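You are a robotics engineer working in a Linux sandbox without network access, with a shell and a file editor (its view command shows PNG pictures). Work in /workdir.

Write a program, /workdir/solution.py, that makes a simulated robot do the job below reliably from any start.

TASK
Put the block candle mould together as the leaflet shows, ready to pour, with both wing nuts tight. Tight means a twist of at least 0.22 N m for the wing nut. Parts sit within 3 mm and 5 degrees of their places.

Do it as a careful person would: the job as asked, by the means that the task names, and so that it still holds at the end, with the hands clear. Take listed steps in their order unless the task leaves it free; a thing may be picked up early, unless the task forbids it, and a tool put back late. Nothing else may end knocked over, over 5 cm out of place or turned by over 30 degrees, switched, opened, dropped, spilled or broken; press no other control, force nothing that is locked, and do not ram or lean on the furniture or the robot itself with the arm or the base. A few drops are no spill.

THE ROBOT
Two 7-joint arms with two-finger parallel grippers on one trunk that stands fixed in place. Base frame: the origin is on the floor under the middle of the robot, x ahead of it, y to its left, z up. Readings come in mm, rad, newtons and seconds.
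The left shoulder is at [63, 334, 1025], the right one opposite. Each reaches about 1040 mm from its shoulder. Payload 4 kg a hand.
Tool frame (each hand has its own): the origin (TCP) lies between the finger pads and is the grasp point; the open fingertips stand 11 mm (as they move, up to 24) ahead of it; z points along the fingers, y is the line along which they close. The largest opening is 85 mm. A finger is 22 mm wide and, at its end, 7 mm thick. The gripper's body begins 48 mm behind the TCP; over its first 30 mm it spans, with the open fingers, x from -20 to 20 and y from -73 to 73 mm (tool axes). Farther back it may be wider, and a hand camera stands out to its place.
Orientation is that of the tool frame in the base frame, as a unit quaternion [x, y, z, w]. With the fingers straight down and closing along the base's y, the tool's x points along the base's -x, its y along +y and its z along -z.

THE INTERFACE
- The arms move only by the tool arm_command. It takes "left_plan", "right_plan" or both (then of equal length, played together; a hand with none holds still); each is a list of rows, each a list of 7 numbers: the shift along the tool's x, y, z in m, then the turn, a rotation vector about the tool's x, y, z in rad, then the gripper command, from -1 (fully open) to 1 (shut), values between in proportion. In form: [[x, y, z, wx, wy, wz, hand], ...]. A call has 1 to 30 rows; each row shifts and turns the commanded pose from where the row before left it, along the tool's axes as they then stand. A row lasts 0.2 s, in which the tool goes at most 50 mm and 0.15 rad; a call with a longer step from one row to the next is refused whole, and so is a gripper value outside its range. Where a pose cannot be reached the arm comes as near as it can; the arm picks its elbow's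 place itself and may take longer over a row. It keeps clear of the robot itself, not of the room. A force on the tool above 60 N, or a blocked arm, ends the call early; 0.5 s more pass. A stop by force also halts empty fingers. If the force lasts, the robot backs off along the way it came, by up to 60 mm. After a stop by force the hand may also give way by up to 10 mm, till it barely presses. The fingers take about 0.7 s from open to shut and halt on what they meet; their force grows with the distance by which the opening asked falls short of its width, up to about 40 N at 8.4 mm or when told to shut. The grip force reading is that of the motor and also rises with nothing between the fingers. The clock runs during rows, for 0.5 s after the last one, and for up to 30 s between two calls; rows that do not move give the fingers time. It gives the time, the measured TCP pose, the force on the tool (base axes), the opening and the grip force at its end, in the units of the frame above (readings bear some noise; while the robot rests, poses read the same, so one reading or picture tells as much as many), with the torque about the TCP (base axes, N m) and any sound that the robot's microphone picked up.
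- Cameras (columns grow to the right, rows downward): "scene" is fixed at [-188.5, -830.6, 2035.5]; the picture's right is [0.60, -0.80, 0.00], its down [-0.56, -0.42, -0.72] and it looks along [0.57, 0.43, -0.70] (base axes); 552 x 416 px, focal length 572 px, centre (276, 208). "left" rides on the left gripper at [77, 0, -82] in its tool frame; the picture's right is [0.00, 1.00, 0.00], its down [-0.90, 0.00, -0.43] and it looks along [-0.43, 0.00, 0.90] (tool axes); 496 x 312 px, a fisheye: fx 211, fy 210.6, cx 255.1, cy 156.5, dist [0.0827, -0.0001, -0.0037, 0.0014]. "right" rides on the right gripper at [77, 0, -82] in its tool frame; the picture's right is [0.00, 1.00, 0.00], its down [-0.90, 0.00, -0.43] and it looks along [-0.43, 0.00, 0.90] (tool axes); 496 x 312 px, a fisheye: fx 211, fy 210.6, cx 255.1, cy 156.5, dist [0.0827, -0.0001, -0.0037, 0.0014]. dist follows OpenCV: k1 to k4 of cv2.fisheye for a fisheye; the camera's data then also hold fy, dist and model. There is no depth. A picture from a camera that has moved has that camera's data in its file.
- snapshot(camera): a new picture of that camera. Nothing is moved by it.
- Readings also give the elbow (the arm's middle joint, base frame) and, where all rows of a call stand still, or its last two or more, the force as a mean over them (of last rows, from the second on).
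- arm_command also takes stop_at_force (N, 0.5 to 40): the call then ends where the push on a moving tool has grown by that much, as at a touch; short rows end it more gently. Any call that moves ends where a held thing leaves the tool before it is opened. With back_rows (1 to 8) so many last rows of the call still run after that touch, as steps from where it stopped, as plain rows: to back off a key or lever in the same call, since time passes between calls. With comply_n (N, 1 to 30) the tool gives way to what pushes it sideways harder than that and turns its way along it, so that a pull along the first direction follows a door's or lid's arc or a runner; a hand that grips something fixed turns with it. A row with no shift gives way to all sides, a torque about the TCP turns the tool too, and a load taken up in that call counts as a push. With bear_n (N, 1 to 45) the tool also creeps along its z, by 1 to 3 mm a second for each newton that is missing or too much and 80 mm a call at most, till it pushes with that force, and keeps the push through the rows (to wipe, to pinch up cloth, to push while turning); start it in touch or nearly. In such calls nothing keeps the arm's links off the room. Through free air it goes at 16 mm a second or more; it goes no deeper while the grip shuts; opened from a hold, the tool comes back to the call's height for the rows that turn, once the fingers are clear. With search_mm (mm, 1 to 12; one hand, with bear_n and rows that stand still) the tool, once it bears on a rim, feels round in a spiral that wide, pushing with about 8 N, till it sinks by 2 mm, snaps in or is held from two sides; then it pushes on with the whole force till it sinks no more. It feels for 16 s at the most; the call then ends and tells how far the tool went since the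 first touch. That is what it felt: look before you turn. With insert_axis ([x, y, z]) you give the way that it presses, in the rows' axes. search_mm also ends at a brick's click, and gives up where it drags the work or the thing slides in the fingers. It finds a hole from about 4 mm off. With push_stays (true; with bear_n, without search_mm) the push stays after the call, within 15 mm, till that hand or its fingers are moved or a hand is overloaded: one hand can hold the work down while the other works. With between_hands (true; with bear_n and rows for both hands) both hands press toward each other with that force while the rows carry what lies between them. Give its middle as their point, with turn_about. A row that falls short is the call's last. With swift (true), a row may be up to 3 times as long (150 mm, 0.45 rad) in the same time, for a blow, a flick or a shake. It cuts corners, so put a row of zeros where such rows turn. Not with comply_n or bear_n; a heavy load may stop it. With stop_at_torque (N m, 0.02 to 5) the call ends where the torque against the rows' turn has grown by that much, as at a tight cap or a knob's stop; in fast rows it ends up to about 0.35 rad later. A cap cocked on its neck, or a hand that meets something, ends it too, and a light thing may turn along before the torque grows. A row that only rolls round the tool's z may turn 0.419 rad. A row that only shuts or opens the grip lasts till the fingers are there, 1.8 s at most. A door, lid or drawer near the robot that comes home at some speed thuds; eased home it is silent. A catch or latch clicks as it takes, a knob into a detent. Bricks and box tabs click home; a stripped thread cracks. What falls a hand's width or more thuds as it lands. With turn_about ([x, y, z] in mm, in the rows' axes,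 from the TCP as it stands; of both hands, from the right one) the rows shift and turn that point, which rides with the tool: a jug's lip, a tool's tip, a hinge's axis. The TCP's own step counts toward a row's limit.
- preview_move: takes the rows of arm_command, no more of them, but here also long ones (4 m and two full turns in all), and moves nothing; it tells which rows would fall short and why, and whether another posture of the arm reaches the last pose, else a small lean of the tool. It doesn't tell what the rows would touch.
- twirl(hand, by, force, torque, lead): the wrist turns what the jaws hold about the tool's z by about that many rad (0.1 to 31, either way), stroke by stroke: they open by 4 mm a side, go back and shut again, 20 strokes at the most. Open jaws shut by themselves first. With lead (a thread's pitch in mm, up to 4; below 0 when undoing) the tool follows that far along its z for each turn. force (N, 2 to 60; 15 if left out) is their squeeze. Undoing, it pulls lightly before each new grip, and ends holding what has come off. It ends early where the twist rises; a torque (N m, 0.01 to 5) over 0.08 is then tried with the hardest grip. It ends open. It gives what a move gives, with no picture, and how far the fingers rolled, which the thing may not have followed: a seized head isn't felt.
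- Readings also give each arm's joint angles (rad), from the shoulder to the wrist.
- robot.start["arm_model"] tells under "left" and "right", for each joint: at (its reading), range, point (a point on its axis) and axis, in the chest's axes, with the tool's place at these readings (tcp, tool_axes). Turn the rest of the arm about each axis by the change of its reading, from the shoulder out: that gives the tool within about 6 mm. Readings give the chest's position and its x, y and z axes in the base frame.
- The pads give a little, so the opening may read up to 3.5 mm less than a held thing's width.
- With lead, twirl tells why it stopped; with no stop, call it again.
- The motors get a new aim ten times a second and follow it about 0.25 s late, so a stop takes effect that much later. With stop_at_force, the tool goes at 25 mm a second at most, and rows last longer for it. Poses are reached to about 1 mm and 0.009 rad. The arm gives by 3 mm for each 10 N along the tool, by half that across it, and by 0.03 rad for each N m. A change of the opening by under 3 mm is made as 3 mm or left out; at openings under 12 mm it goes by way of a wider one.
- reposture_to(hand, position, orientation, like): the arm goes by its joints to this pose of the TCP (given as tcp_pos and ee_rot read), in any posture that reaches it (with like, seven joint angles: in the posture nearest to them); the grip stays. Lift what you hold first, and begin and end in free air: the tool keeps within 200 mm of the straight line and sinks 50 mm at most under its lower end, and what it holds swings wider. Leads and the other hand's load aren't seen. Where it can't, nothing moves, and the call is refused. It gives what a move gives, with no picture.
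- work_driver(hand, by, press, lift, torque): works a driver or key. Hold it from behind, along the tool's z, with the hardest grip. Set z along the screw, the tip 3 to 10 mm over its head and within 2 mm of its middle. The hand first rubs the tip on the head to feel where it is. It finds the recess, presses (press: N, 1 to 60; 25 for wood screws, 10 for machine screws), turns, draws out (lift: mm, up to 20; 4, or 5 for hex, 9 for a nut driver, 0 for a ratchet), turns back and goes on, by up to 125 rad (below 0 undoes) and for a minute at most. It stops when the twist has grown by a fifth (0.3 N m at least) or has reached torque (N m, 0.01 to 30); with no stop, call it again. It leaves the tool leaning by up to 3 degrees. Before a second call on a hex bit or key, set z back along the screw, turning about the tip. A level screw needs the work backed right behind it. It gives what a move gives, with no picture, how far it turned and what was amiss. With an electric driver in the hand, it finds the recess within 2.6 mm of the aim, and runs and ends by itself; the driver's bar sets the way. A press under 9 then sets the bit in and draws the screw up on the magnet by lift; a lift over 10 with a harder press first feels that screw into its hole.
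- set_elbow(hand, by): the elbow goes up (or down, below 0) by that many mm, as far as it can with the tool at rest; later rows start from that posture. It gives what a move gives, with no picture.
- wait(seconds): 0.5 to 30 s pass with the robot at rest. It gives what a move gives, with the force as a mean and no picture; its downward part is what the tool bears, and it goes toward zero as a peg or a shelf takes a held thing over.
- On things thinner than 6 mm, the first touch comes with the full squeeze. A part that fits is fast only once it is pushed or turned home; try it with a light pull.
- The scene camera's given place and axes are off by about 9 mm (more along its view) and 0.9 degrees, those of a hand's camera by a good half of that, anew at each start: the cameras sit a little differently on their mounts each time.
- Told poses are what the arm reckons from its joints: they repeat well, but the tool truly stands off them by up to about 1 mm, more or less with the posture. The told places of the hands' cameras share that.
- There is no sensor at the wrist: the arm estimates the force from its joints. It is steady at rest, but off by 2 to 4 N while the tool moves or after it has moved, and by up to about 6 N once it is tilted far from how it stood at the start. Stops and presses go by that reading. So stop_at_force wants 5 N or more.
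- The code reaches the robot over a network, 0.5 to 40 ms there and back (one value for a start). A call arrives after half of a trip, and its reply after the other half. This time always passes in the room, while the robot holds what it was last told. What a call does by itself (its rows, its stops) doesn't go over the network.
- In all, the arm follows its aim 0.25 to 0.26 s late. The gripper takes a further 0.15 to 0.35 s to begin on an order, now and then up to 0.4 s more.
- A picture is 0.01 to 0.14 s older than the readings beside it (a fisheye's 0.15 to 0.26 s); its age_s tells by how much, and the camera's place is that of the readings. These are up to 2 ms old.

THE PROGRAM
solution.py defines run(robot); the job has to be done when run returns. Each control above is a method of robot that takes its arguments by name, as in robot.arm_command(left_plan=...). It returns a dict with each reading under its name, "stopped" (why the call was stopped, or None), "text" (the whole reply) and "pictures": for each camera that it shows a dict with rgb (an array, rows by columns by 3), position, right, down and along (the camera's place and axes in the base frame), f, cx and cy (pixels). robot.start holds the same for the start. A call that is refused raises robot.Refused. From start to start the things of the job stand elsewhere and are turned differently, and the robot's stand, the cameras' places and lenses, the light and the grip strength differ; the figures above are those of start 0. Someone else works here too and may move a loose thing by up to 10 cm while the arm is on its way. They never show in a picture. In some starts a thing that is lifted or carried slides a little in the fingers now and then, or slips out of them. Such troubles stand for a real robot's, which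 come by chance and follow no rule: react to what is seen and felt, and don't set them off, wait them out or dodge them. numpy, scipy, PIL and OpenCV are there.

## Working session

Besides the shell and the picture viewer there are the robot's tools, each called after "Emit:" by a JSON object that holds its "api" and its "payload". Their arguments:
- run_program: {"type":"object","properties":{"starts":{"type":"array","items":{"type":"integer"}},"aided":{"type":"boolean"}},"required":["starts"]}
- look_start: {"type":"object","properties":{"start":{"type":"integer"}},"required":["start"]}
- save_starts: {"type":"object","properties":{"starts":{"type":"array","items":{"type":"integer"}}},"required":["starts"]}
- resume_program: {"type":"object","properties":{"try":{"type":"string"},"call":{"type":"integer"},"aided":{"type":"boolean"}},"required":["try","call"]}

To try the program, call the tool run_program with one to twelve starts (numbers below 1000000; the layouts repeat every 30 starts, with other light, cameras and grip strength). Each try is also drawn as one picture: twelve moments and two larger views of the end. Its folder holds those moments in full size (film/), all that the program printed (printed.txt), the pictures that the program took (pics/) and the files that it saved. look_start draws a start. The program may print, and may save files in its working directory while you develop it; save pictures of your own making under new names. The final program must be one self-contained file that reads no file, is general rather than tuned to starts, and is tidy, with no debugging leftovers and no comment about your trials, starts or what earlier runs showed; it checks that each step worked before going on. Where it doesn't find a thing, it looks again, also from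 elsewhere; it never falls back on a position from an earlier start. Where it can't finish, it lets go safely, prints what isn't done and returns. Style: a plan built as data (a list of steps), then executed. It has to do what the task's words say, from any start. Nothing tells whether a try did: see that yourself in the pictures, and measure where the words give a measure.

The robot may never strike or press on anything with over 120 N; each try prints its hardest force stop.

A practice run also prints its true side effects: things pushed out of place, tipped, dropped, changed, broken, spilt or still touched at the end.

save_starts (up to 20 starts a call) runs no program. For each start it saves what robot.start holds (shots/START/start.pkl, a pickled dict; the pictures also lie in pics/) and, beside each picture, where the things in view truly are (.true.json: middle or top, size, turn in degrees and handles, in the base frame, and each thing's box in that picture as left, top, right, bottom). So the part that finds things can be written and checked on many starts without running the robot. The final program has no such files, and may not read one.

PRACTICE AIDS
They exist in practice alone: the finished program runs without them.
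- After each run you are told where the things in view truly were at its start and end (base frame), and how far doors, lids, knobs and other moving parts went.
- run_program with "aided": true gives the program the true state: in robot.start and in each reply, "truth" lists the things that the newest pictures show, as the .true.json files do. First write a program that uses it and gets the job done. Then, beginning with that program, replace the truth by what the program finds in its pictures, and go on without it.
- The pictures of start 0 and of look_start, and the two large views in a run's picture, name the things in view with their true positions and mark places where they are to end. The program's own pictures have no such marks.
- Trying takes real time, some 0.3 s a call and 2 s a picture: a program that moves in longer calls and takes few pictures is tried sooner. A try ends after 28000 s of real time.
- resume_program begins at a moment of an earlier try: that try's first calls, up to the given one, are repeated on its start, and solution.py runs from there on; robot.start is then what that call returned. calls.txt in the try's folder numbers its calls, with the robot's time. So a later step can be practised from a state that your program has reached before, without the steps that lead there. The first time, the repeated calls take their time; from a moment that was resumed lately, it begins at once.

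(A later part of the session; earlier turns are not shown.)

```bash
cd /workdir && cat src/c_vision.py
```

```text
# ------------------------------------------------------------------------ vision

CAMERA = frame(77, 0, -82) @ twist([0, 0, 0, 0, -25.5, 0]) @ frame(yaw=90)
CAMERA_PLAY = (6, 6, 6, 0.6, 0.6, 0.6)
ARM_PLAY = 0.35
UPRIGHT = (10, 10, 0, 0, 0, 10)
LEVELS = (0, 8, 16)  # heights of the flat things on which a part may come to stand
NUDGES = twist([(x, y, 0, 0, 0, turn) for x, y, turn in product(range(-3, 4), range(-3, 4), range(-6, 7, 2))])
CONFIRMED = 0.42     # least share of a part's edges that must show where its model has them, ...
LIKELY = 0.5         # ... that share where nothing was known of its pose, ...
SURE = 0.64          # ... and the share at which a search goes no further


def fingertip(opening):
    """How far the fingertips stand ahead of the TCP."""
    return np.sqrt(57.5 ** 2 - (opening / 2 - 5.7) ** 2) - 33


def finger_boxes(opening):
    half, tip = opening / 2, fingertip(opening)
    rows = ((11, half, half + 7, tip - 38, tip), (11, half + 7, half + 13.5, tip - 44, tip - 6),
            (19.5, half + 1, half + 33, tip - 50, tip - 44), (19.5, half - 5, half + 33, tip - 57, tip - 50),
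            (19.5, 0.55 * half + 3, half + 38, -58, tip - 57), (19.5, 0, 22, -58, -49), (19.5, 0, 71, -92, -58))
    return np.array([box(-x, x, k * y0, k * y1, z0, z1) for x, y0, y1, z0, z1 in rows for k in (1, -1)])


@dataclass(frozen=True)
class Slide:
    """A way in which a held part may have moved between the pads."""
    play: tuple              # left to the fit, as in Vision.fit
    sinkings: tuple = (0,)   # mm, and ...
    rolls: tuple = (0,)      # ... degrees about the tool's x ...
    pitches: tuple = (0,)    # ... and y, that are tried first
    credit: float = 1        # how readily it is believed


FIRM = Slide((1, 0.7, 0.5, 0.03, 0.03, 0.1))
SUNK = Slide((1, 0.7, 1, 0.03, 0.3, 0.1), np.arange(-5, 9.1, 0.5), credit=0.9)
TURNED = Slide((1.5, 0.7, 1.5, 0.3, 2, 0.5), range(-5, 10), pitches=range(-16, 17), credit=0.75)
ROLLED = Slide((1.5, 0.5, 1, 1, 0.1, 0.1), rolls=np.arange(-2, 2.1, 0.5), credit=0.85)


@dataclass(eq=False)
class Part:
    name: str
    shape: Shape
    grips: tuple = ()
    slides: tuple = ()                     # the first may happen at any time, the others on the way
    level: float = 0                       # height over the table at which it is kept
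    lift: float = 5                        # how far it must go straight up when it is taken
    soft: bool = False
    stands: bool = True                    # it can stand on its own foot ...
    reversible: bool = False               # ... and is the same upside down
    pose: Optional[np.ndarray] = None      # in the base frame; in the tool frame while it is held
    held: bool = False

    def __post_init__(self):
        self.free_shape = self.shape

    def leans(self):
        return self.pose is not None and tilt(self.pose) > 1

    @contextmanager
    def supposed(self, pose):
        """Reckon for a while as if the part were at another pose."""
        pose, self.pose = self.pose, pose
        yield
        self.pose = pose

    def middle(self, pose):
        """The pivot, for Vision.fit, at the part's middle that has the axes of the base frame."""
        return np.linalg.inv(pose) @ frame(*apply(pose, [self.shape.middle])[0])

    def gripped(self, grip):
        """Its shape in a grip: a soft part shrinks along the line on which the fingers close."""
        if not self.soft:
            return self.shape
        axis = int(grip.yaws[0] == 0)
        scale = np.ones(6)
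        scale[axis] = grip.width / np.ptp(self.shape.solids[..., axis])
        return replace(self.shape, edges=self.shape.edges * scale, solids=self.shape.solids * scale[:3])


class View:
    """A picture of the hand camera, with the tool's pose and opening when it was taken."""

    def __init__(self, picture, tool, opening):
        self.lens = {key: picture[key] for key in ("f", "fy", "cx", "cy", "dist")}
        self.image = np.asarray(picture["rgb"], np.float32)
        self.tool, self.fingers = tool, finger_boxes(opening)
        smooth = blurred(self.image, 0.7)
        across, down = (cv2.Sobel(smooth, -1, k, 1 - k, scale=1 / 8) for k in (1, 0))
        self.slopes = np.dstack([(across * across).sum(2), 2 * (across * down).sum(2), (down * down).sum(2)])

    def project(self, points):
        """Pixels of points that are given in the camera's frame."""
        lens, radius = self.lens, np.hypot(points[..., 0], points[..., 1]) + 1e-9
        angle = np.arctan2(radius, points[..., 2]).clip(0, 1.5)
        bent = angle * np.polyval([*lens["dist"][::-1], 1], angle * angle) / radius
        return np.stack([lens["cx"] + lens["f"] * bent * points[..., 0],
                         lens["cy"] + lens["fy"] * bent * points[..., 1]], -1)

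    def covers(self, pixels):
        middle = np.array([self.lens["cx"], self.lens["cy"]])
        return ((pixels > 3) & (pixels < np.array(self.image.shape[1::-1]) - 4)).all(-1) & (
            np.linalg.norm(pixels - middle, axis=-1) < 1.05 * self.lens["f"])

    def silhouette(self, pose, solid):
        """Which pixels lie on or next to a box that has some pose in the camera's frame."""
        points, mask = apply(pose, skin([solid], 20)), np.zeros(self.image.shape[:2], np.uint8)
        points = points[points[:, 2] > 0.2 * np.linalg.norm(points, axis=1)]
        if len(points):
            cv2.fillConvexPoly(mask, cv2.convexHull(np.int32(self.project(points))), 1)
        return cv2.dilate(mask, np.ones((5, 5))) > 0

    def normals(self, points, directions):
        along = self.project(points + 0.1 * directions) - self.project(points)
        length = np.linalg.norm(along, axis=-1, keepdims=True) + 1e-12
        return along[..., ::-1] * (-1, 1) / length, length[..., 0] * 10

    def nearest_edges(self, pixels, normals, span):
        """Offset along each normal to the likeliest edge within span pixels, and its strength."""
        steps = np.arange(-span - 1, span + 1.01, 0.25)
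        probes = pixels[:, None] + steps[:, None] * normals[:, None]
        profile = sum(sample(self.image, probes + k * normals[:, None, ::-1] * (-1, 1), cv2.INTER_CUBIC)
                      for k in (-1, 0, 1)) / 3
        slope, steps = np.linalg.norm(profile[:, 4:] - profile[:, :-4], axis=2), steps[3:-3]
        before, here, after = slope[:, :-2], slope[:, 1:-1], slope[:, 2:]
        merit = np.sqrt(here) * (here >= before) * (here >= after) * np.exp(-(steps / span) ** 2)
        best = np.arange(len(pixels)), merit.argmax(1)
        bend = np.minimum(before[best] - 2 * here[best] + after[best], -1e-6)
        offset = steps[best[1]] + np.clip(0.125 * (before[best] - after[best]) / bend, -0.2, 0.2)
        return offset, here[best] * (merit[best] > 0)


def blurred(image, radius):
    return cv2.GaussianBlur(np.float32(image), (0, 0), radius)


def sample(image, pixels, mode=cv2.INTER_LINEAR):
    return cv2.remap(image, pixels.astype(np.float32), None, mode, borderMode=cv2.BORDER_REPLICATE)


class Vision:
    """Finds parts in views, and learns how the camera truly sits on the hand."""

    def __init__(self, parts):
        self.parts, self.mount, self.chance = parts, CAMERA, np.random.default_rng(0)

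    def standing(self, but=None):
        return [part for part in self.parts if part is not but and part.pose is not None and not part.held]

    def room(self, points, but=None):
        """Least distance from some points to the parts that stand about."""
        return min((distance(apply(np.linalg.inv(part.pose), points), part.shape.solids)
                    for part in self.standing(but)), default=np.inf)

    def is_free(self, part, pose):
        return self.room(apply(pose, part.shape.solids.mean(1)), but=part) > 0

    def from_camera(self, view, part, pose):
        return np.linalg.inv(self.mount if part.held else view.tool @ self.mount) @ pose

    def pixels(self, view, part, pose, points):
        return view.project(apply(self.from_camera(view, part, pose), points[:, :3]))

    def in_sight(self, view, part, pose, points):
        """Which of a part's points are hidden by neither the fingers nor any part."""
        seen = self.from_camera(view, part, pose)
        points = apply(seen, points[:, :3])
        clear = view.covers(view.project(points))
        screens = [(np.linalg.inv(self.mount), view.fingers), (seen, part.shape.solids)]
        screens += [(self.from_camera(view, other, other.pose), other.shape.solids)
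                    for other in self.parts if other is not part and other.pose is not None]
        for place, solids in screens:
            back = np.linalg.inv(place)
            clear[clear] = ~screened(apply(back, points[clear]), back[:3, 3], solids)
        return clear

    def visible_edges(self, view, part, pose):
        """Points on the edges that show in a view, with the edges' normals in the picture."""
        seen = self.from_camera(view, part, pose)
        edges = part.shape.outline(np.linalg.inv(seen)[:3, 3])
        points = apply(seen, edges[:, :3])
        normals, stretch = view.normals(points, edges[:, 3:] @ seen[:3, :3].T)
        broadside = stretch * np.linalg.norm(points, axis=1) > 0.2 * view.lens["f"]
        keep = broadside & self.in_sight(view, part, pose, edges)
        return edges[keep, :3], normals[keep]

    def painted(self, view, part):
        """How strongly each pixel has the part's colour.  Brass is told from other yellow things by their places."""
        colour = part.shape.paint(*view.image.transpose(2, 0, 1)).clip(0)
        for other in self.standing(part):
            if other.shape.paint is part.shape.paint is yellow:
                rim = np.vstack([other.shape.outside[:, :3] - (0, 0, depth) for depth in (0, 14)])
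                cv2.fillConvexPoly(colour, cv2.convexHull(np.int32(self.pixels(view, other, other.pose, rim))), 0)
        return colour

    def plan_map(self, part, views, grid, height):
        """The part's colour as the views show it on a level plane; a view counts most where it looks straight down."""
        points = np.dstack([grid, np.full(grid.shape[:2], height)])
        total, weights = 0, 0
        for view in views:
            camera = view.tool @ self.mount
            seen = apply(np.linalg.inv(camera), points)
            pixels = view.project(seen)
            weight = view.covers(pixels) * ((camera[2, 3] - height) / np.linalg.norm(seen, axis=2)) ** 4
            total, weights = total + weight * sample(self.painted(view, part), pixels), weights + weight
        return np.float32(total / np.where(weights > 0.01, weights, np.nan))

    def guesses(self, part, views, area, level, count=6):
        """Free upright poses within an area (x0, x1, y0, y1) at which the part's colour pattern shows best."""
        shape, cell = part.shape, part.shape.cell
        marks = np.vstack([shape.inside, shape.outside])[:, :3]
        signs = np.r_[[1 / len(shape.inside)] * len(shape.inside), [-1 / len(shape.outside)] * len(shape.outside)]
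        radius = np.hypot(*marks.T[:2]).max()
        rim, apart = int(radius / cell) + 2, int(max(5, radius / cell / 6))
        rows, columns = int((area[1] - area[0]) / cell), int((area[3] - area[2]) / cell)
        grid = (np.dstack(np.mgrid[-rim:rows + rim, -rim:columns + rim]) * cell + (area[0], area[2]))
        heights = np.round(marks[:, 2] / 4) * 4
        maps = {z: self.plan_map(part, views, grid, TABLE + level + z) for z in set(heights)}
        best, best_yaw = np.full((rows, columns), -1, np.float32), np.zeros((rows, columns))
        for yaw in np.arange(0, shape.period, min(8, np.degrees(1.5 * cell / radius))):
            score = np.zeros_like(best)
            shifts = np.round(apply(frame(yaw=yaw), marks)[:, :2] / cell).astype(int) + rim
            for (i, j), z, sign in zip(shifts, heights, signs):
                score = cv2.scaleAdd(maps[z][i:i + rows, j:j + columns], sign, score)
            best_yaw[score > best] = yaw
            best = np.fmax(best, score)
        found = []
        while len(found) < count and best.max() > 0.7 * shape.contrast:
            i, j = np.unravel_index(best.argmax(), best.shape)
            pose = frame(area[0] + i * cell, area[2] + j * cell, TABLE + level, best_yaw[i, j])
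            best[max(i - apart, 0):i + apart + 1, max(j - apart, 0):j + apart + 1] = -1
            if self.is_free(part, pose):
                found.append(pose)
        return found

    def sweep(self, part, views, pose, poses):
        """Of some poses near one, that which puts the part's edges on those in the pictures."""
        total = np.zeros(len(poses))
        for view in views:
            points, normals = self.visible_edges(view, part, pose)
            if len(points):
                slopes = sample(view.slopes, self.pixels(view, part, poses, points))
                x, y = normals.T
                strength = np.sqrt((slopes * np.stack([x * x, x * y, y * y], 1)).sum(2).clip(0))
                total += (strength / (strength + 12)).sum(1)
        return poses[total.argmax()] if total.any() else pose

    def fit(self, part, views, pose, play, spans=(2.5, 1.5, 1.5), prior=None, pivot=np.eye(4), calibrate=False):
        """Least-squares fit of the part's edges.  play tells how far the part may be expected to
        have shifted and turned from the prior, at the pivot.  To calibrate, the camera's mount is fitted too."""
        prior = pose if prior is None else prior
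        spread = np.r_[play, np.multiply(CAMERA_PLAY, calibrate), [ARM_PLAY * (len(views) > 1)] * 3 * len(views)]
        stiffness = 1 / np.maximum(spread, 1e-4) ** 2
        for span in spans:
            rows = [self.misfits(part, view, pose, span, pivot, k, len(views)) for k, view in enumerate(views)]
            slopes, errors, trust = (np.concatenate(column) for column in zip(*rows))
            drift = np.r_[difference(prior @ pivot, pose @ pivot), difference(CAMERA, self.mount) * calibrate,
                          np.zeros(3 * len(views))]
            step = np.zeros(len(spread))
            for _ in range(8):
                weight = 4 * trust / (1 + ((errors - slopes @ step) / (0.25 * span)) ** 2)
                step = np.linalg.solve(slopes.T @ (weight[:, None] * slopes) + np.diag(stiffness),
                                       slopes.T @ (weight * errors) - stiffness * drift)
            pose = pose @ pivot @ twist(step[:6]) @ np.linalg.inv(pivot)
            if calibrate:
                self.mount = self.mount @ twist(step[6:12])
        return pose

    def misfits(self, part, view, pose, span, pivot=np.eye(4), index=0, count=1):
        """For each edge point: how its pixel moves with the unknowns, how far off it is, and its weight."""
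        points, normals = self.visible_edges(view, part, pose)
        slopes = np.zeros((len(points), 12 + 3 * count))
        if not len(points):
            return slopes, np.zeros(0), np.zeros(0)
        seen = self.from_camera(view, part, pose)
        placed = apply(seen, points)
        pixels = view.project(placed)
        errors, strength = view.nearest_edges(pixels, normals, span)
        pull = np.stack([((view.project(placed + 0.01 * e) - pixels) * normals).sum(1) * 100 for e in np.eye(3)], 1)
        own, lever = pull @ (seen @ pivot)[:3, :3], apply(np.linalg.inv(pivot), points)
        slopes[:, :12] = np.hstack([own, np.radians(np.cross(lever, own)), -pull, np.radians(np.cross(pull, placed))])
        slopes[:, 12 + 3 * index:15 + 3 * index] = pull
        return slopes, errors, np.clip((strength - 4) / 20, 0, 1)

    def hits(self, part, views, pose):
        """For each visible edge point, how well the pictures confirm it."""
        rows = [self.misfits(part, view, pose, 1.5) for view in views]
        return np.concatenate([(np.abs(errors) < 0.8) * np.minimum(2 * trust, 1) for _, errors, trust in rows])

    def match(self, part, views, pose):
        """Share of the part's visible edges that the pictures confirm; 0 if too few are visible."""
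        hits = self.hits(part, views, pose)
        return hits.mean() if len(hits) >= 12 else 0.0

    def support(self, part, views, pose):
        """How many more of the part's edge points the pictures confirm than they would by chance."""
        return max((self.hits(part, views, pose) - 1 / 3).sum(), 0)

    def colour(self, part, views, pose):
        """Mean paint on the part less that beside it, as a multiple of the least that is expected."""
        means = []
        for marks in (part.shape.inside, part.shape.outside):
            values = []
            for view in views:
                pixels = self.pixels(view, part, pose, marks)
                values.extend(sample(self.painted(view, part), pixels[None])[0][view.covers(pixels)])
            means.append(np.mean(values) if values else 0.0)
        return (means[0] - means[1]) / part.shape.contrast

    def swung(self, part, views):
        """The held pin's pose, swung about its head so that its shaft ends where it does in some views."""
        view, head = views[-1], frame(*apply(part.pose, [(0, 0, 105)])[0])
        start, end = self.pixels(view, part, part.pose, np.array([(0, 0, 10), (0, 0, 0)]))
        along = (end - start) / np.linalg.norm(end - start)
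        pitches = np.linspace(-14, 14, 113)[:, None] * (0, 0, 0, 0, -np.sign(along[1]), 0)
        poses = head @ twist(pitches) @ np.linalg.inv(head) @ part.pose          # from short to long in the picture
        if not all(self.in_sight(view, part, pose, circle(0, 1.6, 0)).any() for pose in poses[42::14]):
            return part.pose
        tips = self.pixels(view, part, poses, np.zeros((1, 3))) + 2.2 * along    # blur makes it look longer
        gain = -0.05 * np.sign(np.arange(-56, 57))
        for view in views:
            cuts = sample(blurred(view.image, 0.7), tips + np.outer(np.linspace(-3.5, 3.5, 15), (-along[1], along[0])))
            middle, sides = cuts[:, 3:-3].mean(2), cuts[:, [0, -1]].mean(2)
            ridge = np.maximum(middle.max(1) - sides.max(1), sides.min(1) - middle.min(1))
            bow = np.ptp(cuts.mean(2) - np.linspace(*sides.T, 15).T, axis=1)
            gain += (ridge / 10).clip(0, 0.4) - (2 - bow / 2.5).clip(0, 1) - 0.1
        return poses[gain.cumsum().argmax()]

    def calibrate(self, part, close, wide):
        """Fit a part and the camera's mount together, from several starts; tell whether all the views then agree."""
        mount, options = self.mount, []
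        for shift in [(0, 0, 0), *product((-5, 5), (-5, 5), (-7, 7))]:
            self.mount = mount @ frame(*shift)
            pose = frame(*(wide[0].tool @ (self.mount - mount))[:2, 3]) @ part.pose
            pose = self.fit(part, close, pose, UPRIGHT, (8, 6, 4, 3, 2), calibrate=True)
            options.append((self.match(part, close, pose), pose, self.mount))
        _, pose, self.mount = max(options, key=lambda option: option[0])
        part.pose = self.fit(part, close + wide, pose, UPRIGHT, (3, 2, 1.5, 1.5), calibrate=True)
        return min(self.match(part, views, part.pose) for views in [wide, *zip(close)]) > CONFIRMED

    def refined(self, part, views, pose):
        """A pose made exact, in the same stance, in the two nearest views; and how sure it is (0 if not at all)."""
        views = sorted(views, key=lambda view: np.hypot(*(view.tool @ self.mount - pose)[:2, 3]))[:2]
        pivot = part.middle(pose)
        pose = self.sweep(part, views, pose, pose @ pivot @ NUDGES @ np.linalg.inv(pivot))
        pose = self.fit(part, views, pose, UPRIGHT, pivot=pivot)
        match, colour = self.match(part, views, pose), self.colour(part, views, pose) if tilt(pose) < 1 else 1
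        return pose, match * colour * (match > CONFIRMED and colour > 0.7)

    def surest(self, part, views, poses):
        """The surest of some poses, made exact; None if the pictures confirm none of them."""
        pose, merit = max((self.refined(part, views, pose) for pose in poses), key=lambda pair: pair[1],
                          default=(None, 0))
        return pose if merit else None

    def find(self, part, views, area):
        """Set the pose of a part that is as it was, or stands upright within an area; tell whether it was found."""
        level = part.level if part.pose is None else part.pose[2, 3] - TABLE
        poses = [] if part.leans() else self.guesses(part, views, area, level)
        pose = self.surest(part, views, poses + ([] if part.pose is None else [part.pose]))
        if pose is None:
            return False
        if not part.leans():
            turn = heading(pose) - (-90 if part.pose is None else heading(part.pose))
            pose = pose @ frame(yaw=wrapped(turn, part.shape.period) - turn)
            if part.shape.period == 360:
                pose = max((pose @ frame(yaw=yaw) for yaw in (0, 90, 180, 270)),
                           key=lambda turned: self.match(part, views, turned))
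        part.pose = pose
        return True


class Search:
    """The search, in some views, for a part that may lie in any stance."""

    def __init__(self, vision, part, views):
        self.vision, self.part, self.views = vision, part, views
        self.cameras = [np.linalg.inv(view.tool @ vision.mount) for view in views]
        self.colours, self.edges = zip(*(self.evidence(view) for view in views))
        filling = part.shape.filling(60, vision.chance)
        self.centre = frame(*(filling.min(0) + filling.max(0)) / 2)
        self.filling = filling - self.centre[:3, 3]
        self.outline = vision.chance.permutation(part.shape.outline((200, 0, 50)))[:80, :3] - self.centre[:3, 3]
        self.radius = np.sqrt((self.filling ** 2).sum(1).mean())

    def evidence(self, view):
        """How much each pixel stands out by the part's colour, and by lying on an edge; 0 where that can't tell."""
        vision, scale = self.vision, max(2 * self.part.shape.contrast, 0.15)
        free = view.covers(np.dstack(np.indices(view.image.shape[:2])[::-1]))
        for solid in view.fingers[:10]:
            free &= ~view.silhouette(np.linalg.inv(vision.mount), solid)
        paint, bare, known = vision.painted(view, self.part), free.copy(), np.zeros(free.shape, np.float32)
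        for other in vision.standing(self.part):
            for solid in other.shape.solids[[tint in (None, self.part.shape.paint) for tint in other.shape.tints]]:
                mask = free & view.silhouette(vision.from_camera(view, other, other.pose), solid)
                if mask.any():
                    known[mask], bare[mask] = known[mask].clip(np.percentile(paint[mask], 75)), False
        table = blurred(paint * bare, 25) / (blurred(bare, 25) + 1e-3)
        colour = np.tanh((paint - np.maximum(table, known)) / scale - 0.5)
        alike = ((known - np.median(paint[bare])) / (2 * scale)).clip(0, 1)
        edge = 1 - 12 / (12 + np.sqrt(view.slopes[..., 0] + view.slopes[..., 2]))
        return np.maximum(colour, colour * (1 - alike)) * free, (edge - blurred(edge, 5)) * free

    def spots(self, area, count):
        """The free points over an area at which the views agree most on the part's colour."""
        grid = np.mgrid[area[0]:area[1]:4, area[2]:area[3]:4, TABLE + 5:TABLE + 150:5]
        points = grid.reshape(3, len(grid[0]), -1).transpose(1, 2, 0)
        scores = sum(np.sqrt(sample(blurred(colour.clip(0), 0.6 * self.radius), view.project(apply(camera, points))))
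                     for view, camera, colour in zip(self.views, self.cameras, self.colours))
        found = []
        for _ in range(10 * count):
            point = points[np.unravel_index(scores.argmax(), scores.shape)]
            taken = self.vision.room(point[None], but=self.part) < 3
            scores[np.linalg.norm(points - point, axis=2) < self.radius * (2 - taken) + 10] = 0
            found += [] if taken else [point]
            if len(found) == count:
                break
        return found

    def leads(self, area):
        """Points that are worth a closer look: where the part seems to stand upright, and where its colour shows."""
        vision, part = self.vision, self.part
        pose = vision.surest(part, self.views, vision.guesses(part, self.views, area, part.level))
        return ([] if pose is None else [(pose @ self.centre)[:3, 3]]) + self.spots(area, 3)

    def scores(self, poses, blur):
        """How well some poses of the part's centre fill the coloured pixels and lie on edges."""
        total = 0
        for view, camera, colour, edge in zip(self.views, self.cameras, self.colours, self.edges):
            seen = camera @ poses.reshape(-1, 4, 4)
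            pixels = view.project(apply(seen, self.filling))
            spread = pixels - pixels.mean(1, keepdims=True)
            size = np.sqrt(np.linalg.det(spread.transpose(0, 2, 1) @ spread)) / len(self.filling)
            size *= (np.linalg.norm(seen[:, :3, 3], axis=1) / view.lens["f"] / self.radius) ** 2
            total += 3 * size * sample(blurred(colour, blur), pixels).mean(1)
            total += 2 * sample(blurred(edge, blur), view.project(apply(seen, self.outline))).mean(1)
        return total.reshape(poses.shape[:-2])

    def jitters(self, count, spread):
        return twist(np.vstack([np.zeros(6), self.vision.chance.normal(0, spread, (count, 6)) * (3, 3, 3, 8, 8, 8)]))

    def stances(self, spot):
        """The likeliest poses of the centre near a spot: the best of many at random, all unlike, then bettered."""
        chance, period = self.vision.chance, self.part.shape.period
        turns = Rotation.from_quat(chance.normal(size=(6000, 4))).as_rotvec(degrees=True)
        poses = twist(np.hstack([chance.normal(spot, 0.2 * self.radius, (6000, 3)), turns]))
        scores, kept = self.scores(poses, 1.5), []
        for _ in range(16):
            kept.append(poses[scores.argmax()])
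            along, _, up = (poses[:, :3, :3] * kept[-1][:3, :3]).sum(1).T
            scores[(up > 0.87) & ((period == ROUND) | ((along if period == 360 else abs(along)) > 0.8))] = -np.inf
        kept = np.array(kept)
        for spread, blur in ((1, 1.5), (0.7, 1.2), (0.5, 1), (0.35, 0.8), (0.2, 0.6)):
            poses = kept[:, None] @ self.jitters(200, spread)
            kept = poses[np.arange(len(kept)), self.scores(poses, blur).argmax(1)]
        return kept

    def fitted(self, centre):
        """The part's exact pose near one of its centre, and its merit."""
        vision, part, views, back = self.vision, self.part, self.views, np.linalg.inv(self.centre)
        pose = centre @ back
        for spread in (0.5, 0.25):
            pose = vision.sweep(part, views, pose, pose @ self.centre @ self.jitters(400, spread) @ back)
        pose = vision.fit(part, views, pose, (5, 5, 5, 10, 10, 10), pivot=self.centre)
        score = max(self.scores(pose @ self.centre, 0.6), 0.3)
        return pose, score * vision.support(part, views, pose) * vision.is_free(part, pose)

    def rested(self, pose):
        """The pose in its plainest form: exactly upright if it nearly is, and not rolled if the part is round."""
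        vision, shape = self.vision, self.part.shape
        if self.part.reversible and tilt(pose) > 90:
            pose = pose @ frame(*shape.middle) @ twist([0, 0, 0, 180, 0, 0]) @ frame(*-shape.middle)
        if shape.period == ROUND:
            pose = pose @ frame(yaw=np.degrees(np.arctan2(pose[2, 1], pose[2, 0])))
        upright = straightened(pose, shape.middle)
        upright[2, 3] = TABLE + min((self.part.level, *LEVELS), key=lambda z: abs(TABLE + z - upright[2, 3]))
        near = shape.shift(pose, upright) < 4
        upright = vision.refined(self.part, self.views, upright)[0]
        upright = vision.fit(self.part, self.views, upright, UPRIGHT)
        gain = vision.match(self.part, self.views, pose) - vision.match(self.part, self.views, upright)
        return upright if near or tilt(pose) < 20 and gain < 0.03 else pose

    def best(self, area):
        """The part's likeliest pose within an area, and the share of its edges that the pictures confirm."""
        vision, part = self.vision, self.part
        starts = [pose for spot in self.spots(area, 2) for pose in self.stances(spot)]
        starts = sorted(starts, key=lambda pose: -self.scores(pose, 0.6))[:12]
        starts += [pose @ self.centre for pose in vision.guesses(part, self.views, area, part.level, 2)]
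        pose, merit = max(map(self.fitted, starts), key=lambda pair: pair[1], default=(None, 0))
        return (self.rested(pose), vision.match(part, self.views, pose)) if merit else (None, 0)
```

```bash
cd /workdir && cat src/f_job.py
```

```text
# --------------------------------------------------------------------------- job

WORKSPACE = (490, 910, -640, 310)
NUT_REACH = 634.0    # level distance from the shoulder up to which an upright hand can turn a nut
NUT_TORQUE = 0.45    # N m
SEATED = 4.0         # as the pictures show it, no corner of a seated part is farther than this from its place
ATTEMPTS = 5
FEEL = np.array([(0, 0)] + [(radius * np.cos(angle), radius * np.sin(angle))
                            for radius, count in ((1, 6), (2, 10)) for angle in np.arange(count) * 2 * np.pi / count])


def around(point, radius=140):
    return point[0] - radius, point[0] + radius, point[1] - radius, point[1] + radius


class Job:
    """What is known of the parts, and the things that the right hand does with them."""

    def __init__(self, robot):
        self.arm, self.left_arm = Arm(robot, "right"), Arm(robot, "left")
        self.vision = Vision(kit())
        self.base = self.vision.parts[0]
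        self.filled = []                       # places that are taken
        self.origin = None                     # where the held part came from

    # ---- moving

    def load(self):
        return next((part for part in self.vision.parts if part.held), None)

    def body(self):
        """Points on the hand and on what it holds, in the tool frame."""
        part = self.load()
        carried = [apply(part.pose, skin(part.shape.solids, 8))] if part else []
        return np.vstack([hand_points(self.arm.opening), *carried])

    def way_up(self, tool):
        tops = [apply(part.pose, part.shape.solids[:, 1])[:, 2].max() for part in self.vision.standing() if part.grips]
        return ascent(tool, self.body(), max([CRUISE] + [top - TABLE + 15 for top in tops]))

    def rise(self):
        self.arm.move(*self.way_up(self.arm.tool)[1:])

    def travel(self, goal):
        """Go up, and across to the cruising height over a pose."""
        up, top = self.way_up(self.arm.tool), self.way_up(goal)[-1]
        self.arm.move(*up[1:], *(self.way_up(pose)[-1] for pose in crossing(up[-1], top)), stride=45, turn=8.5)
        if offset(self.arm.tool, top) > 5 or np.linalg.norm(difference(self.arm.tool, top)[3:]) > 3:
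            self.arm.reposture(top)

    def descend(self, goal):
        """Come down to a pose, and tell whether the way was free."""
        way = [pose for pose in self.way_up(goal)[:0:-1] if pose[2, 3] < self.arm.tool[2, 3] + 1]
        return not self.arm.move(*way, goal, stride=12, stop_at_force=10)

    # ---- looking

    def view_at(self, point, yaw=0, back=40, height=245, lean=25):
        """A picture from some way back of a point, with the hand facing it in the direction yaw."""
        goal = frame(*point[:2], TABLE + height, yaw) @ frame(-back) @ pointing(0, lean)
        goal[0, 3] = min(goal[0, 3], 700)
        with suppress(Blocked):
            self.travel(goal)
        return self.arm.look()

    def overview(self):
        return [self.view_at((600, y)) for y in (-510, -350, -190, -30, 130)]

    def side_views(self, point):
        return [self.view_at(point, bearing(frame(*point)) + yaw, 130, 165, 45) for yaw in (55, -55)]

    def sweeps(self, part):
        """Sets of views, each with the area that it shows, from near where a part was to all over the table."""
        if part.pose is not None:
            point = apply(part.pose, [part.shape.middle])[0]
            yield [self.view_at(point, bearing(part.pose) + yaw, back)
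                   for yaw, back in ((-45, 120), (0, 60), (45, 120))], around(point, 170)
        yield self.overview(), WORKSPACE
        yield [self.view_at((640, y), height=215, lean=35) for y in range(200, -600, -130)], WORKSPACE

    def locate(self, part, views=()):
        """Find a part in some views; failing that, search for it in others, in whatever stance it is."""
        vision = self.vision
        if views and vision.find(part, views, WORKSPACE if part.pose is None else around(part.pose[:2, 3])):
            return
        self.arm.grip(OPEN)
        for views, area in self.sweeps(part):
            if (part.pose is None or not part.slides) and vision.find(part, views, area):
                return
            if part.slides and self.inspect(part, Search(vision, part, views).leads(area)):
                return
        raise Trouble(f"the {part.name} can't be found")

    def inspect(self, part, spots):
        """Look closely at some spots till a part is surely found, else take the likeliest; False if none is likely."""
        found, best = None, LIKELY
        for spot in spots:
            views = [*self.side_views(spot), self.view_at(spot, height=190)]
            pose, match = Search(self.vision, part, views).best(around(spot, 45))
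            if match > best:
                found, best = pose, match
            if best > SURE:
                break
        if found is not None:
            part.pose = found
        return found is not None

    def update(self, target, view):
        """Check a part and those round it in a view, and tell whether any of them has been moved."""
        vision, before = self.vision, {part: part.pose for part in self.vision.standing()}
        for part in before:
            near = part is not target and np.hypot(*(part.pose - target.pose)[:2, 3]) < 200
            if near and vision.in_sight(view, part, part.pose, part.shape.inside).mean() > 0.6:
                if not vision.refined(part, [view], part.pose)[1]:
                    vision.find(part, [view], around(part.pose[:2, 3]))
        self.locate(target, [view])
        return any(part.shape.shift(part.pose, pose) > 7 for part, pose in before.items())

    def calibrate(self, wide):
        """Look at the base from all round to learn how the camera sits on the hand; tell whether that worked."""
        close = [self.view_at(self.base.pose[:2, 3], *where) for where in (
            (70, 10, 180, 15), (35, 30, 185, 40), (0, 0, 220, 25), (-35, 30, 185, 40), (-70, 10, 180, 15))]
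        return self.vision.calibrate(self.base, close, wide)

    def survey(self):
        """Find the base, allowing for a camera that sits too far in or out, and then the other parts."""
        vision, base = self.vision, self.base
        for wide, area, depth in ((*sweep, depth) for sweep in self.sweeps(base) for depth in (0, -10, 10)):
            vision.mount, base.pose = CAMERA @ frame(z=depth), None
            if vision.find(base, wide, area) and self.calibrate(wide):
                break
        else:
            raise Trouble("the base can't be found")
        for part in vision.parts[1:]:
            try:
                self.locate(part, wide)
            except Trouble:
                if part.grips:
                    raise

    def sight_load(self, view, slides):
        """Measure how the held part lies in the fingers, allowing for some ways to slide; tell whether it fits."""
        vision, part = self.vision, self.load()
        pads, down = frame(z=fingertip(self.arm.width) - 8), -view.tool[2, :3] * (1, 0, 1)
        options = []
        for slide in slides:
            moves = twist([(*sunk * down, roll, pitch, 0)
                           for sunk, roll, pitch in product(slide.sinkings, slide.rolls, slide.pitches)])
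            pose = vision.sweep(part, [view], part.pose, pads @ moves @ np.linalg.inv(pads) @ part.pose)
            pose = vision.fit(part, [view], pose, slide.play, pivot=np.linalg.inv(part.pose) @ pads)
            options.append((slide.credit * vision.support(part, [view], pose), pose))
        pose = max(options, key=lambda option: option[0])[1]
        if vision.match(part, [view], pose) > CONFIRMED:
            part.pose = pose
            return True
        return False

    def sight_base(self, view):
        """Make the pose of the mould exact, and tell whether it was still in its place."""
        vision, base = self.vision, self.base
        pose = vision.fit(base, [view], vision.sweep(base, [view], base.pose, base.pose @ NUDGES),
                          (1.5, 1.5, 0, 0, 0, 1), prior=base.pose)
        if vision.match(base, [view], pose) > CONFIRMED:
            base.pose = pose
            return True
        self.locate(base, [view])
        return False

    # ---- taking and leaving

    def take(self, hold):
        """Close the fingers on a part; False if things have moved, so that it has to be planned anew."""
        part, grip, arm = hold.part, hold.grip, self.arm
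        part.pose = part.pose @ frame(yaw=hold.turn)
        arm.grip(OPEN)
        self.travel(part.pose @ hold.tool)
        if self.update(part, arm.look()):
            return False
        self.travel(part.pose @ hold.tool)
        arm.grip(grip.width + grip.spare)
        if self.descend(within_reach(raised(part.pose @ hold.tool, 28))):
            view = arm.look()
            pose = self.vision.fit(part, [view], part.pose, (2, 2, 0, 0, 0, 2), pivot=part.middle(part.pose))
            if self.vision.match(part, [view], pose) > CONFIRMED:
                part.pose, goal = pose, pose @ hold.tool
                arm.settle(raised(goal, 20), tolerance=0.6)
                arm.move(goal, stride=4, stop_at_force=8)
                if offset(arm.tool, goal) < 2.5:
                    arm.grip(max(grip.width - grip.squeeze, 0))
                    if abs(arm.width - grip.width) < 3.5:
                        return True
                    arm.grip(grip.width + grip.spare)
        self.rise()
        self.locate(part)
        return False

    def lift(self, hold):
        part = hold.part
        self.origin = part.pose
        part.pose, part.held, self.arm.loaded = np.linalg.inv(self.arm.tool) @ part.pose, True, self.arm.width
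        part.shape = part.gripped(hold.grip)

    def release(self, opening):
        part = self.load()
        part.pose, part.shape = self.arm.tool @ part.pose, part.free_shape
        part.held, self.arm.loaded = False, 0
        self.arm.grip(opening)
        return part

    def set_down(self, pose, opening):
        """Lower the held part to a pose till it touches, and let go of it there."""
        goal = pose @ np.linalg.inv(self.load().pose)
        self.travel(goal)
        if self.descend(raised(goal, 12)):
            self.arm.move(raised(goal, -2), stride=2, stop_at_force=6)
        self.release(opening).pose = pose
        self.rise()

    def let_go(self):
        """Put back what is still held and take the hand up; return the part that was last in it, if any."""
        part, opening = self.load(), max(self.arm.opening, self.arm.width + 12)
        if part and self.arm.loaded:
            self.set_down(self.origin, opening)
        elif part:
            self.release(opening).pose[2, 3] = TABLE
        elif self.arm.opening < self.arm.width - 3:
            self.arm.grip(opening)
        self.rise()
        return part

    def stances(self, part):
        """Groups of ways to leave a part on the table that are upright, or nearer to that than it is."""
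        yaws = [frame(yaw=heading(self.base.pose) + yaw) for yaw in (0, 90, 180, 270)]
        if part.stands:
            yield yaws
        for tip in (20, 90, 115)[not part.stands:]:
            if tilt(part.pose) > tip + 45:
                tips = twist([(0, 0, 0, x, y, 0) for x, y in ((tip, 0), (-tip, 0), (0, tip), (0, -tip))])
                yield [yaw @ tipped for yaw, tipped in product(yaws, tips[:2] if tip < 45 else tips)]

    def free_poses(self, part, stances, count=40):
        """Poses in some stances on the free part of the table, the handiest first."""
        points, poses = skin(part.shape.solids, 8), []
        spots = sorted(product(range(545, 700, 30), range(-150, 200, 30)),
                       key=lambda spot: np.hypot(spot[0] - 580, spot[1] - self.base.pose[1, 3] - 180))
        for spot, stance in product(spots, stances):
            placed = apply(stance, points)
            pose = frame(*spot - placed[:, :2].mean(0), TABLE - placed[:, 2].min()) @ stance
            if len(poses) < count and self.vision.room(apply(pose, points), but=part) >= 13:
                poses.append(pose)
        return poses

    def righting(self, part, onward):
        """A hold that takes a part to a free spot, to be more upright there or fit to go onward; or None."""
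        for stances in self.stances(part):
            poses = self.free_poses(part, stances)
            while hold := best_hold(self.vision, [part], np.eye(4), poses):
                with part.supposed(hold.place):
                    if part.leans() or onward([part]):
                        return hold
                poses = [pose for pose in poses if pose is not hold.place]
        return None

    def turning(self, part, onward):
        """A hold that takes a part as it lies to a free spot, if possible turned so that it can go on; or None."""
        if tilt(part.pose) < 45:
            return None
        top, first = np.degrees(np.arctan2(part.pose[1, 2], part.pose[0, 2])), None
        alike = [part.pose @ frame(yaw=turn) for turn in turns(max(part.shape.period, 180))]
        for yaw in (150, 270, 120, 300, 180, 240, 210, 90, 330, 60, 0, 30):
            stances = [frame(yaw=yaw - top) @ pose for pose in alike]
            if hold := best_hold(self.vision, [part], np.eye(4), self.free_poses(part, stances, 12)):
                first = first or hold
                with part.supposed(hold.place):
                    if onward([part]) or self.righting(part, onward):
                        return hold
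        return first

    def shoving(self, part, onward):
        """How the shut fingertips can slide a part to where it can be taken: their pose, the shift, and whether
        they bear on the part, as there is no room behind it; or None."""
        vision, middle = self.vision, frame(*apply(part.pose, [part.shape.middle])[0])
        points, hand = apply(raised(part.pose, 3), skin(part.shape.solids, 8)), hand_points(0)
        tools = [middle @ frame(yaw=bearing(middle) + yaw) @ Grip(0, 0, 0, ()).pads(lean, 1)
                 for lean, yaw in product(range(10, 51, 10), sorted(range(-120, 121, 30), key=abs))]
        for bears, length, yaw in product((False, True), (50, 90, 130), vision.chance.permutation(range(0, 360, 20))):
            way = frame(yaw=yaw)[:3, 0]
            shifts = [frame(*way * length * share) for share in (0, 0.3, 0.6, 1)]
            back = 0 if bears else ((middle[:3, 3] - points) @ way).max() + 14
            if (shifts[-1] @ middle)[0, 3] < 545 or min(vision.room(apply(s, points), but=part) for s in shifts) < 1:
                continue
            for tool in (frame(*-way * back) @ tool for tool in tools):
                poses = [shift @ tool for shift in shifts]
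                if all(reachable(pose) and vision.room(apply(pose, hand), but=part) > 2 for pose in poses) and all(
                        vision.room(apply(pose, hand), but=part if bears else None) > 1 for pose in ascent(tool, hand)):
                    with part.supposed(shifts[-1] @ part.pose):
< truncated lines 299-327 >
...ise Trouble(f"there is no room to take the {parts[0].name}")

    # ---- fitting

    def aim(self, hold, seat):
        """Bring the held part over its place, correcting the way by what the camera shows; tell whether that worked."""
        part = hold.part

        def hover():
            return self.base.pose @ hold.place @ frame(*seat.aside, seat.lead + 10) @ np.linalg.inv(part.pose)

        self.travel(hover())
        views = [self.arm.look()]
        if not (self.sight_load(views[0], part.slides) and self.sight_base(views[0])):
            return False
        self.travel(hover())
        if not self.descend(hover()):
            return False
        for _ in range(4):
            views.append(self.arm.look())
            if not (self.sight_load(views[-1], part.slides[:1]) and self.sight_base(views[-1])):
                return False
            if seat.swings:
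                part.pose = self.vision.swung(part, views)
            error = difference(self.arm.tool, hover())
            if np.linalg.norm(error[:3]) < 2 and np.linalg.norm(error[3:]) < 1.5:
                return True
            self.arm.settle(hover())
        return False

    def touch_down(self, pose):
        """Lower the held part till it touches, as it should at some pose, and so learn how deep it hangs."""
        arm, part = self.arm, self.load()
        goal = pose @ np.linalg.inv(part.pose)
        arm.move(raised(goal, -4), stride=2, stop_at_force=6)
        sunk = (arm.tool - goal)[2, 3]
        part.pose = np.linalg.inv(arm.tool) @ raised(arm.tool, -sunk) @ part.pose
        if abs(sunk) > 4.5:
            raise Blocked("the part has to be taken anew")

    def lower(self, hold, seat, spots):
        """Lower the held part into its place, trying some spots round it if it is stopped short."""
        if seat.ledge:
            self.touch_down(self.base.pose @ hold.place @ frame(*seat.aside, seat.ledge))
        arm, place, grasp = self.arm, self.base.pose @ hold.place, np.linalg.inv(hold.part.pose)
        goal, height = place @ grasp, seat.lead + 2
        if any(seat.aside):
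            arm.move(place @ frame(*seat.aside, height) @ grasp, stride=4)
        for spot in spots:
            shifted = frame(*spot * seat.feel) @ goal
            arm.settle(raised(shifted, height))
            way = [raised(shifted, height - 15), goal] if seat.swings and height > 40 else [shifted]
            arm.move(*way[:-1], raised(way[-1], seat.short - 1.5), stride=2, stop_at_force=6)
            for wiggle in range(seat.wiggles + 1):
                if wiggle:
                    arm.wiggle()
                gap = (arm.tool - goal)[2, 3]
                if gap < seat.short + seat.snug:
                    return True
            height = gap + 3
            arm.move(raised(arm.tool, 3))
        return False

    def insert(self, hold, seat):
        """Put the held part in its place and let go of it; False if it doesn't go in and is still held."""
        for count in (1, 7, 7, 17):
            try:
                done = self.aim(hold, seat) and self.lower(hold, seat, FEEL[:1 if seat.wiggles else count])
            except Slipped:
                if np.hypot(*(self.arm.tool @ hold.part.pose - self.base.pose @ hold.place)[:2, 3]) > 25:
                    raise
                done = True      # it has left the fingers over its place; the check that follows tells whether it sits
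            if done:
                self.release(hold.grip.width + hold.grip.slack)
                return True
        return False

    def in_the_way(self, part):
        """Whether a loose part lies on the mould."""
        x, y, z = apply(np.linalg.inv(self.base.pose) @ part.pose, [part.shape.middle])[0]
        return abs(x) < 85 and abs(y) < 55 and z > 16

    def bring(self, parts, places, seat):
        """Take one of the parts to one of the places and leave it there; return the hold by which that went."""
        def onward(parts):
            ready = [part for part in parts if not (part.leans() and part.stands)]
            return best_hold(self.vision, ready, self.base.pose, places,
                             seat.lead - seat.short + 5, seat.short + seat.drops)

        for _ in range(3 * ATTEMPTS):
            with suppress(Slipped, Blocked):
                lost = self.let_go()
                if lost:
                    self.locate(lost)
                due = list(filter(self.in_the_way, parts)) or parts
                hold = onward(due)
                if hold is None:
                    self.arm.grip(OPEN)
                    if not any([self.update(part, self.view_at(part.pose[:2, 3])) for part in due]):
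                        self.make_room(due, onward)
                elif self.take(hold):
                    self.lift(hold)
                    if self.insert(hold, seat):
                        return hold
        raise Trouble(f"the {parts[0].name} can't be brought to its place")

    def gap(self, hold, seat):
        """Look at a part that has been left on the mould, and tell how far any of it is from its place."""
        vision, base, part = self.vision, self.base, hold.part
        part.pose = base.pose @ hold.place
        self.rise()
        self.arm.grip(OPEN)
        views = self.side_views(part.pose[:2, 3])
        base.pose = vision.fit(base, views, base.pose, (1.5, 1.5, 0, 0, 0, 1))
        place = base.pose @ hold.place
        options = []
        for skews in ([(0, 0, z / 2, 0, 0, 0) for z in range(40)], *seat.skews):
            poses = place @ twist(skews)
            pose = vision.sweep(part, views, poses[0], poses)
            options.append(vision.fit(part, views, pose, (1, 1, 1, 1, 1, 2), pivot=part.middle(pose)))
        part.pose = max(options, key=lambda pose: vision.match(part, views, pose) - np.sqrt(tilt(pose)) / 40)
        if seat.period == ROUND:
            place = place @ frame(yaw=heading(part.pose) - heading(place))
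        return part.shape.shift(part.pose, place) if vision.match(part, views, part.pose) > LIKELY else np.inf

    def seated(self, hold, seat):
        """Take a part that has been left on the mould the rest of its way, and tell whether it then sits."""
        finished = False
        for _ in range(2 * ATTEMPTS):
            with suppress(Slipped, Blocked):
                self.let_go()
                gap = self.gap(hold, seat)
                if gap == np.inf:
                    self.locate(hold.part)
                if seat.finish is None or gap > seat.short + seat.snug + SEATED or finished and gap < SEATED:
                    return gap < SEATED
                finished = seat.finish(self, hold)
        return False

    def put(self, name, seat):
        """Put a part of this name in a free place of its seat, and from then on treat it as a piece of the mould."""
        parts = [part for part in self.vision.parts if part.name == name]
        free = [place for place in seat.places if not any(np.allclose(place, taken) for taken in self.filled)]
        for _ in range(ATTEMPTS):
            hold = self.bring(parts, [place @ frame(yaw=turn) for place in free for turn in turns(seat.period)], seat)
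            if self.seated(hold, seat):
                part, place = hold.part, hold.place
                self.filled.append(min(free, key=lambda option: np.abs(option - place).sum()))
                if seat.period == ROUND:
                    place = place @ frame(yaw=heading(part.pose) - heading(self.base.pose @ place))
                self.base.shape = self.base.shape.joined(part.shape, place, seat.landmark)
                self.vision.parts.remove(part)
                return
        raise Trouble(f"the {name} doesn't stay in its place")

    def press(self, goal, opening):
        """Push down with the fingertips till the tool is at a pose, and tell whether it got there."""
        arm = self.arm
        arm.grip(opening)
        self.travel(goal)
        if self.descend(raised(goal, 18)):
            arm.settle(raised(goal, 18))
            for depth in (3, 4, 6, 8, 10, 12):
                if arm.move(raised(goal, -depth), stride=2, stop_at_force=40) or (arm.tool - goal)[2, 3] < 0:
                    break
        gap = (arm.tool - goal)[2, 3]
        arm.move(raised(arm.tool, 10), stride=3)
        self.rise()
        return -4 < gap < 1.8

    def press_seal(self, hold):
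        """Push the seal home with a fingertip on each of two opposite corners; if it is cocked, only push it level."""
        seal, place = hold.part, self.base.pose @ hold.place
        pushers = [Grip(64, 12, 13, (0,), (50, 130, 230, 310))]
        if tilt(seal.pose) > 8:
            place = raised(place, (seal.pose - place)[2, 3] + 2)
            pushers = [Grip(0, 12, 13, (0,), tuple(range(0, 360, 30)), at) for at in product((27, -27), (22, -22))]
        best = min((Hold(seal, pusher, 0, pusher.tool(yaw, 0)) for pusher in pushers for yaw in pusher.yaws),
                   key=lambda option: awkwardness(place @ option.tool) + cramp(self.vision, option, place, 0, 0)
                   - seal.pose[2, :2] @ option.grip.at)
        return self.press(place @ best.tool, best.grip.width)

    def press_half(self, hold):
        """Push a half home with shut fingers on the wall by which it was held."""
        return self.press(raised(self.base.pose @ hold.place @ hold.tool, hold.grip.top - hold.grip.low), 0)

    def tighten(self, hold):
        """Run a nut down its stud by half turns of the upright hand, and tell whether it has got tight."""
        arm, nut, place = self.arm, hold.part, self.base.pose @ hold.place
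        hub = frame(*place[:3, 3]) @ Grip(14, 2, 10, ()).tool(0, 0)
        last = bearing(hub) - 90
        yaw = last + 10 + (heading(nut.pose) - last - 10) % 180
        height, stops = np.clip((nut.pose - place)[2, 3], 0, 6), 0

        def at(yaw, height):
            return frame(*hub[:2, 3], hub[2, 3] + height) @ pointing(yaw, 0)

        arm.grip(44)
        self.travel(at(yaw, height))
        if not self.descend(at(yaw, height + 16)):
            return False
        arm.settle(at(yaw, height + 16))
        arm.move(at(yaw, height), stride=4, stop_at_force=8)
        for _ in range(24):
            arm.settle(at(yaw, height), tolerance=0.6)
            arm.grip(0)
            if abs(arm.width - 14) > 3:
                return False
            turn = yaw - last
            count = int(turn / (11 if height < 1.6 else 22)) + 1
            stopped = arm.play([[0, 0, turn / 360 / count, 0, 0, turn / count]] * count, stop_at_torque=NUT_TORQUE)
            reached = last + (tool_yaw(arm.tool) - last + 45) % 360 - 45
            height, stops = max(height - (yaw - reached) / 360, 0), (stops + 1) * stopped
            arm.grip(44)
            if stops == 2:
                return True
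            yaw = reached + 180 * (reached < last + 40)
            arm.play([[0, 0, 0, 0, 0, (reached - yaw) / 8]] * 8)
        return False

    def draw_near(self):
        """Slide the base nearer by a rod if that is too far away to turn a nut on."""
        base = self.base
        for _ in range(2 * ATTEMPTS):
            rods = {x: (base.pose @ (x, 0, 0, 1))[:2] - SHOULDER[:2] for x in (-ROD, ROD)}
            x, way = max(rods.items(), key=lambda rod: np.hypot(*rod[1]))
            excess = np.hypot(*way) - NUT_REACH
            if excess < 0:
                return
            options = [replace(hold, cost=hold.cost + cramp(self.vision, hold, base.pose, hold.grip.spare, 0))
                       for hold in holds(base) if hold.grip.at[0] == x and not hold.turn]
            hold = min(options, key=lambda option: option.cost, default=None)
            if hold is None or hold.cost == np.inf:
                break
            with suppress(Slipped, Blocked):
                if self.take(hold):
                    pull = frame(*-way * min(excess + 10, 25) / np.hypot(*way))    # some 5 mm go into the arm's give
                    self.arm.move(pull @ self.arm.tool, stride=3, stop_at_force=35)
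            self.let_go()
            self.locate(base)
        raise Trouble("the base stands too far away")

    def get_ready(self):
        self.left_arm.unfold(200, 650)
        self.arm.unfold(450, -330)

    def withdraw(self):
        self.let_go()
        self.travel(frame(450, -330, TABLE + 300) @ pointing(0, 0))


# -------------------------------------------------------------------------- plan

COCKED = [[(0, 0, 1 + 0.55 * pitch, 0, side * pitch, 0) for pitch in range(10, 21)] for side in (1, -1)]
TIPPED = [[(x, 0, z + 0.5 * max(pitch, 0), 0, pitch + more, 0)
           for x, z, more in product(np.arange(20, -4, -1.5), range(0, 11, 2), (0, -2, 2))]
          for pitch in (*range(-58, -9, 6), 10, 16, 22)]
SPUN = [[(0, 0, z / 2, 0, 0, spin) for z in range(40) for spin in range(0, 180, 4)]]

SEAL = Seat((frame(z=16),), lead=17, short=17.5, finish=Job.press_seal, skews=COCKED, landmark=True)
HALF = Seat((frame(z=20), frame(z=20, yaw=180)), lead=12, period=360, aside=(8, 0), ledge=8.4, snug=6, feel=0.9,
            finish=Job.press_half, skews=TIPPED)
WIDE_BAND = Seat((frame(z=48),), lead=34, snug=10, landmark=True)
NARROW_BAND = Seat((frame(z=82),), lead=28, snug=10, landmark=True)
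BRIDGE = Seat((frame(z=110),), lead=23, period=360, snug=2.5, wiggles=4)
NUT = Seat((frame(-ROD, z=120), frame(ROD, z=120)), lead=13, period=ROUND, short=6, snug=5.5, feel=0.8,
           finish=Job.tighten, skews=SPUN)
PIN = Seat((frame(z=23),), lead=97, period=ROUND, aside=(0, 5), snug=8, drops=7, feel=1.5, swings=True)
FUNNEL = Seat((frame(POUR, z=106),), lead=14, period=ROUND, snug=10, feel=2)

PLAN = [
    ("unfold the arms", Job.get_ready),
    ("find the parts", Job.survey),
    ("put the seal over the boss", Job.put, "seal", SEAL),
    ("stand the first half in the seal", Job.put, "half", HALF),
    ("stand the second half in the seal", Job.put, "half", HALF),
    ("slide the wide band on", Job.put, "wide band", WIDE_BAND),
    ("slide the narrow band on", Job.put, "narrow band", NARROW_BAND),
    ("have the studs within reach", Job.draw_near),
    ("lay the bridge on the studs", Job.put, "bridge", BRIDGE),
    ("screw the first wing nut tight", Job.put, "nut", NUT),
    ("screw the second wing nut tight", Job.put, "nut", NUT),
    ("push the wick pin in", Job.put, "pin", PIN),
    ("set the funnel in", Job.put, "funnel", FUNNEL),
]


def run(robot):
    job = Job(robot)
    for index, (_, action, *arguments) in enumerate(PLAN):
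        try:
            action(job, *arguments)
        except Exception as trouble:     # whatever went wrong, the hand still has to let go and withdraw
            print(f"Stopped: {trouble}. Not done:", "; ".join(step[0] for step in PLAN[index:]))
            break
    else:
        print("The mould is ready to pour.")
    try:
        job.withdraw()
    except (Trouble, robot.Refused) as trouble:
        print(f"The hand is not clear: {trouble}.")
```

```bash
cd /workdir && cat dev/t42.py; ls runs | tail -30
```

```text
import sys;sys.path.insert(0,'/workdir/dev')
from sv import *
run='050_start141'
for n in range(72,78):
    V,v=scene(run,n);p=[p for p in V.parts if p.name=='bridge'][0]
    pose,merit=V.refined(p,[v],p.pose);print(n,'m%.2f'%V.match(p,[v],pose),'col%.2f'%V.colour(p,[v],pose),np.round(pose[:3,3],1),round(heading(pose),1),merit)
046_start312
046_start313
046_start317
046_start318
046_start319
046_start320
046_start322
046_start323
047_start121
047_start123
047_start124
047_start126
047_start127
047_start128
047_start130
047_start134
048_start332
048_start343
049_start121
049_start123
049_start127
049_start128
049_start130
049_start134
050_start135
050_start136
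050_start137
050_start139
050_start140
050_start141
```

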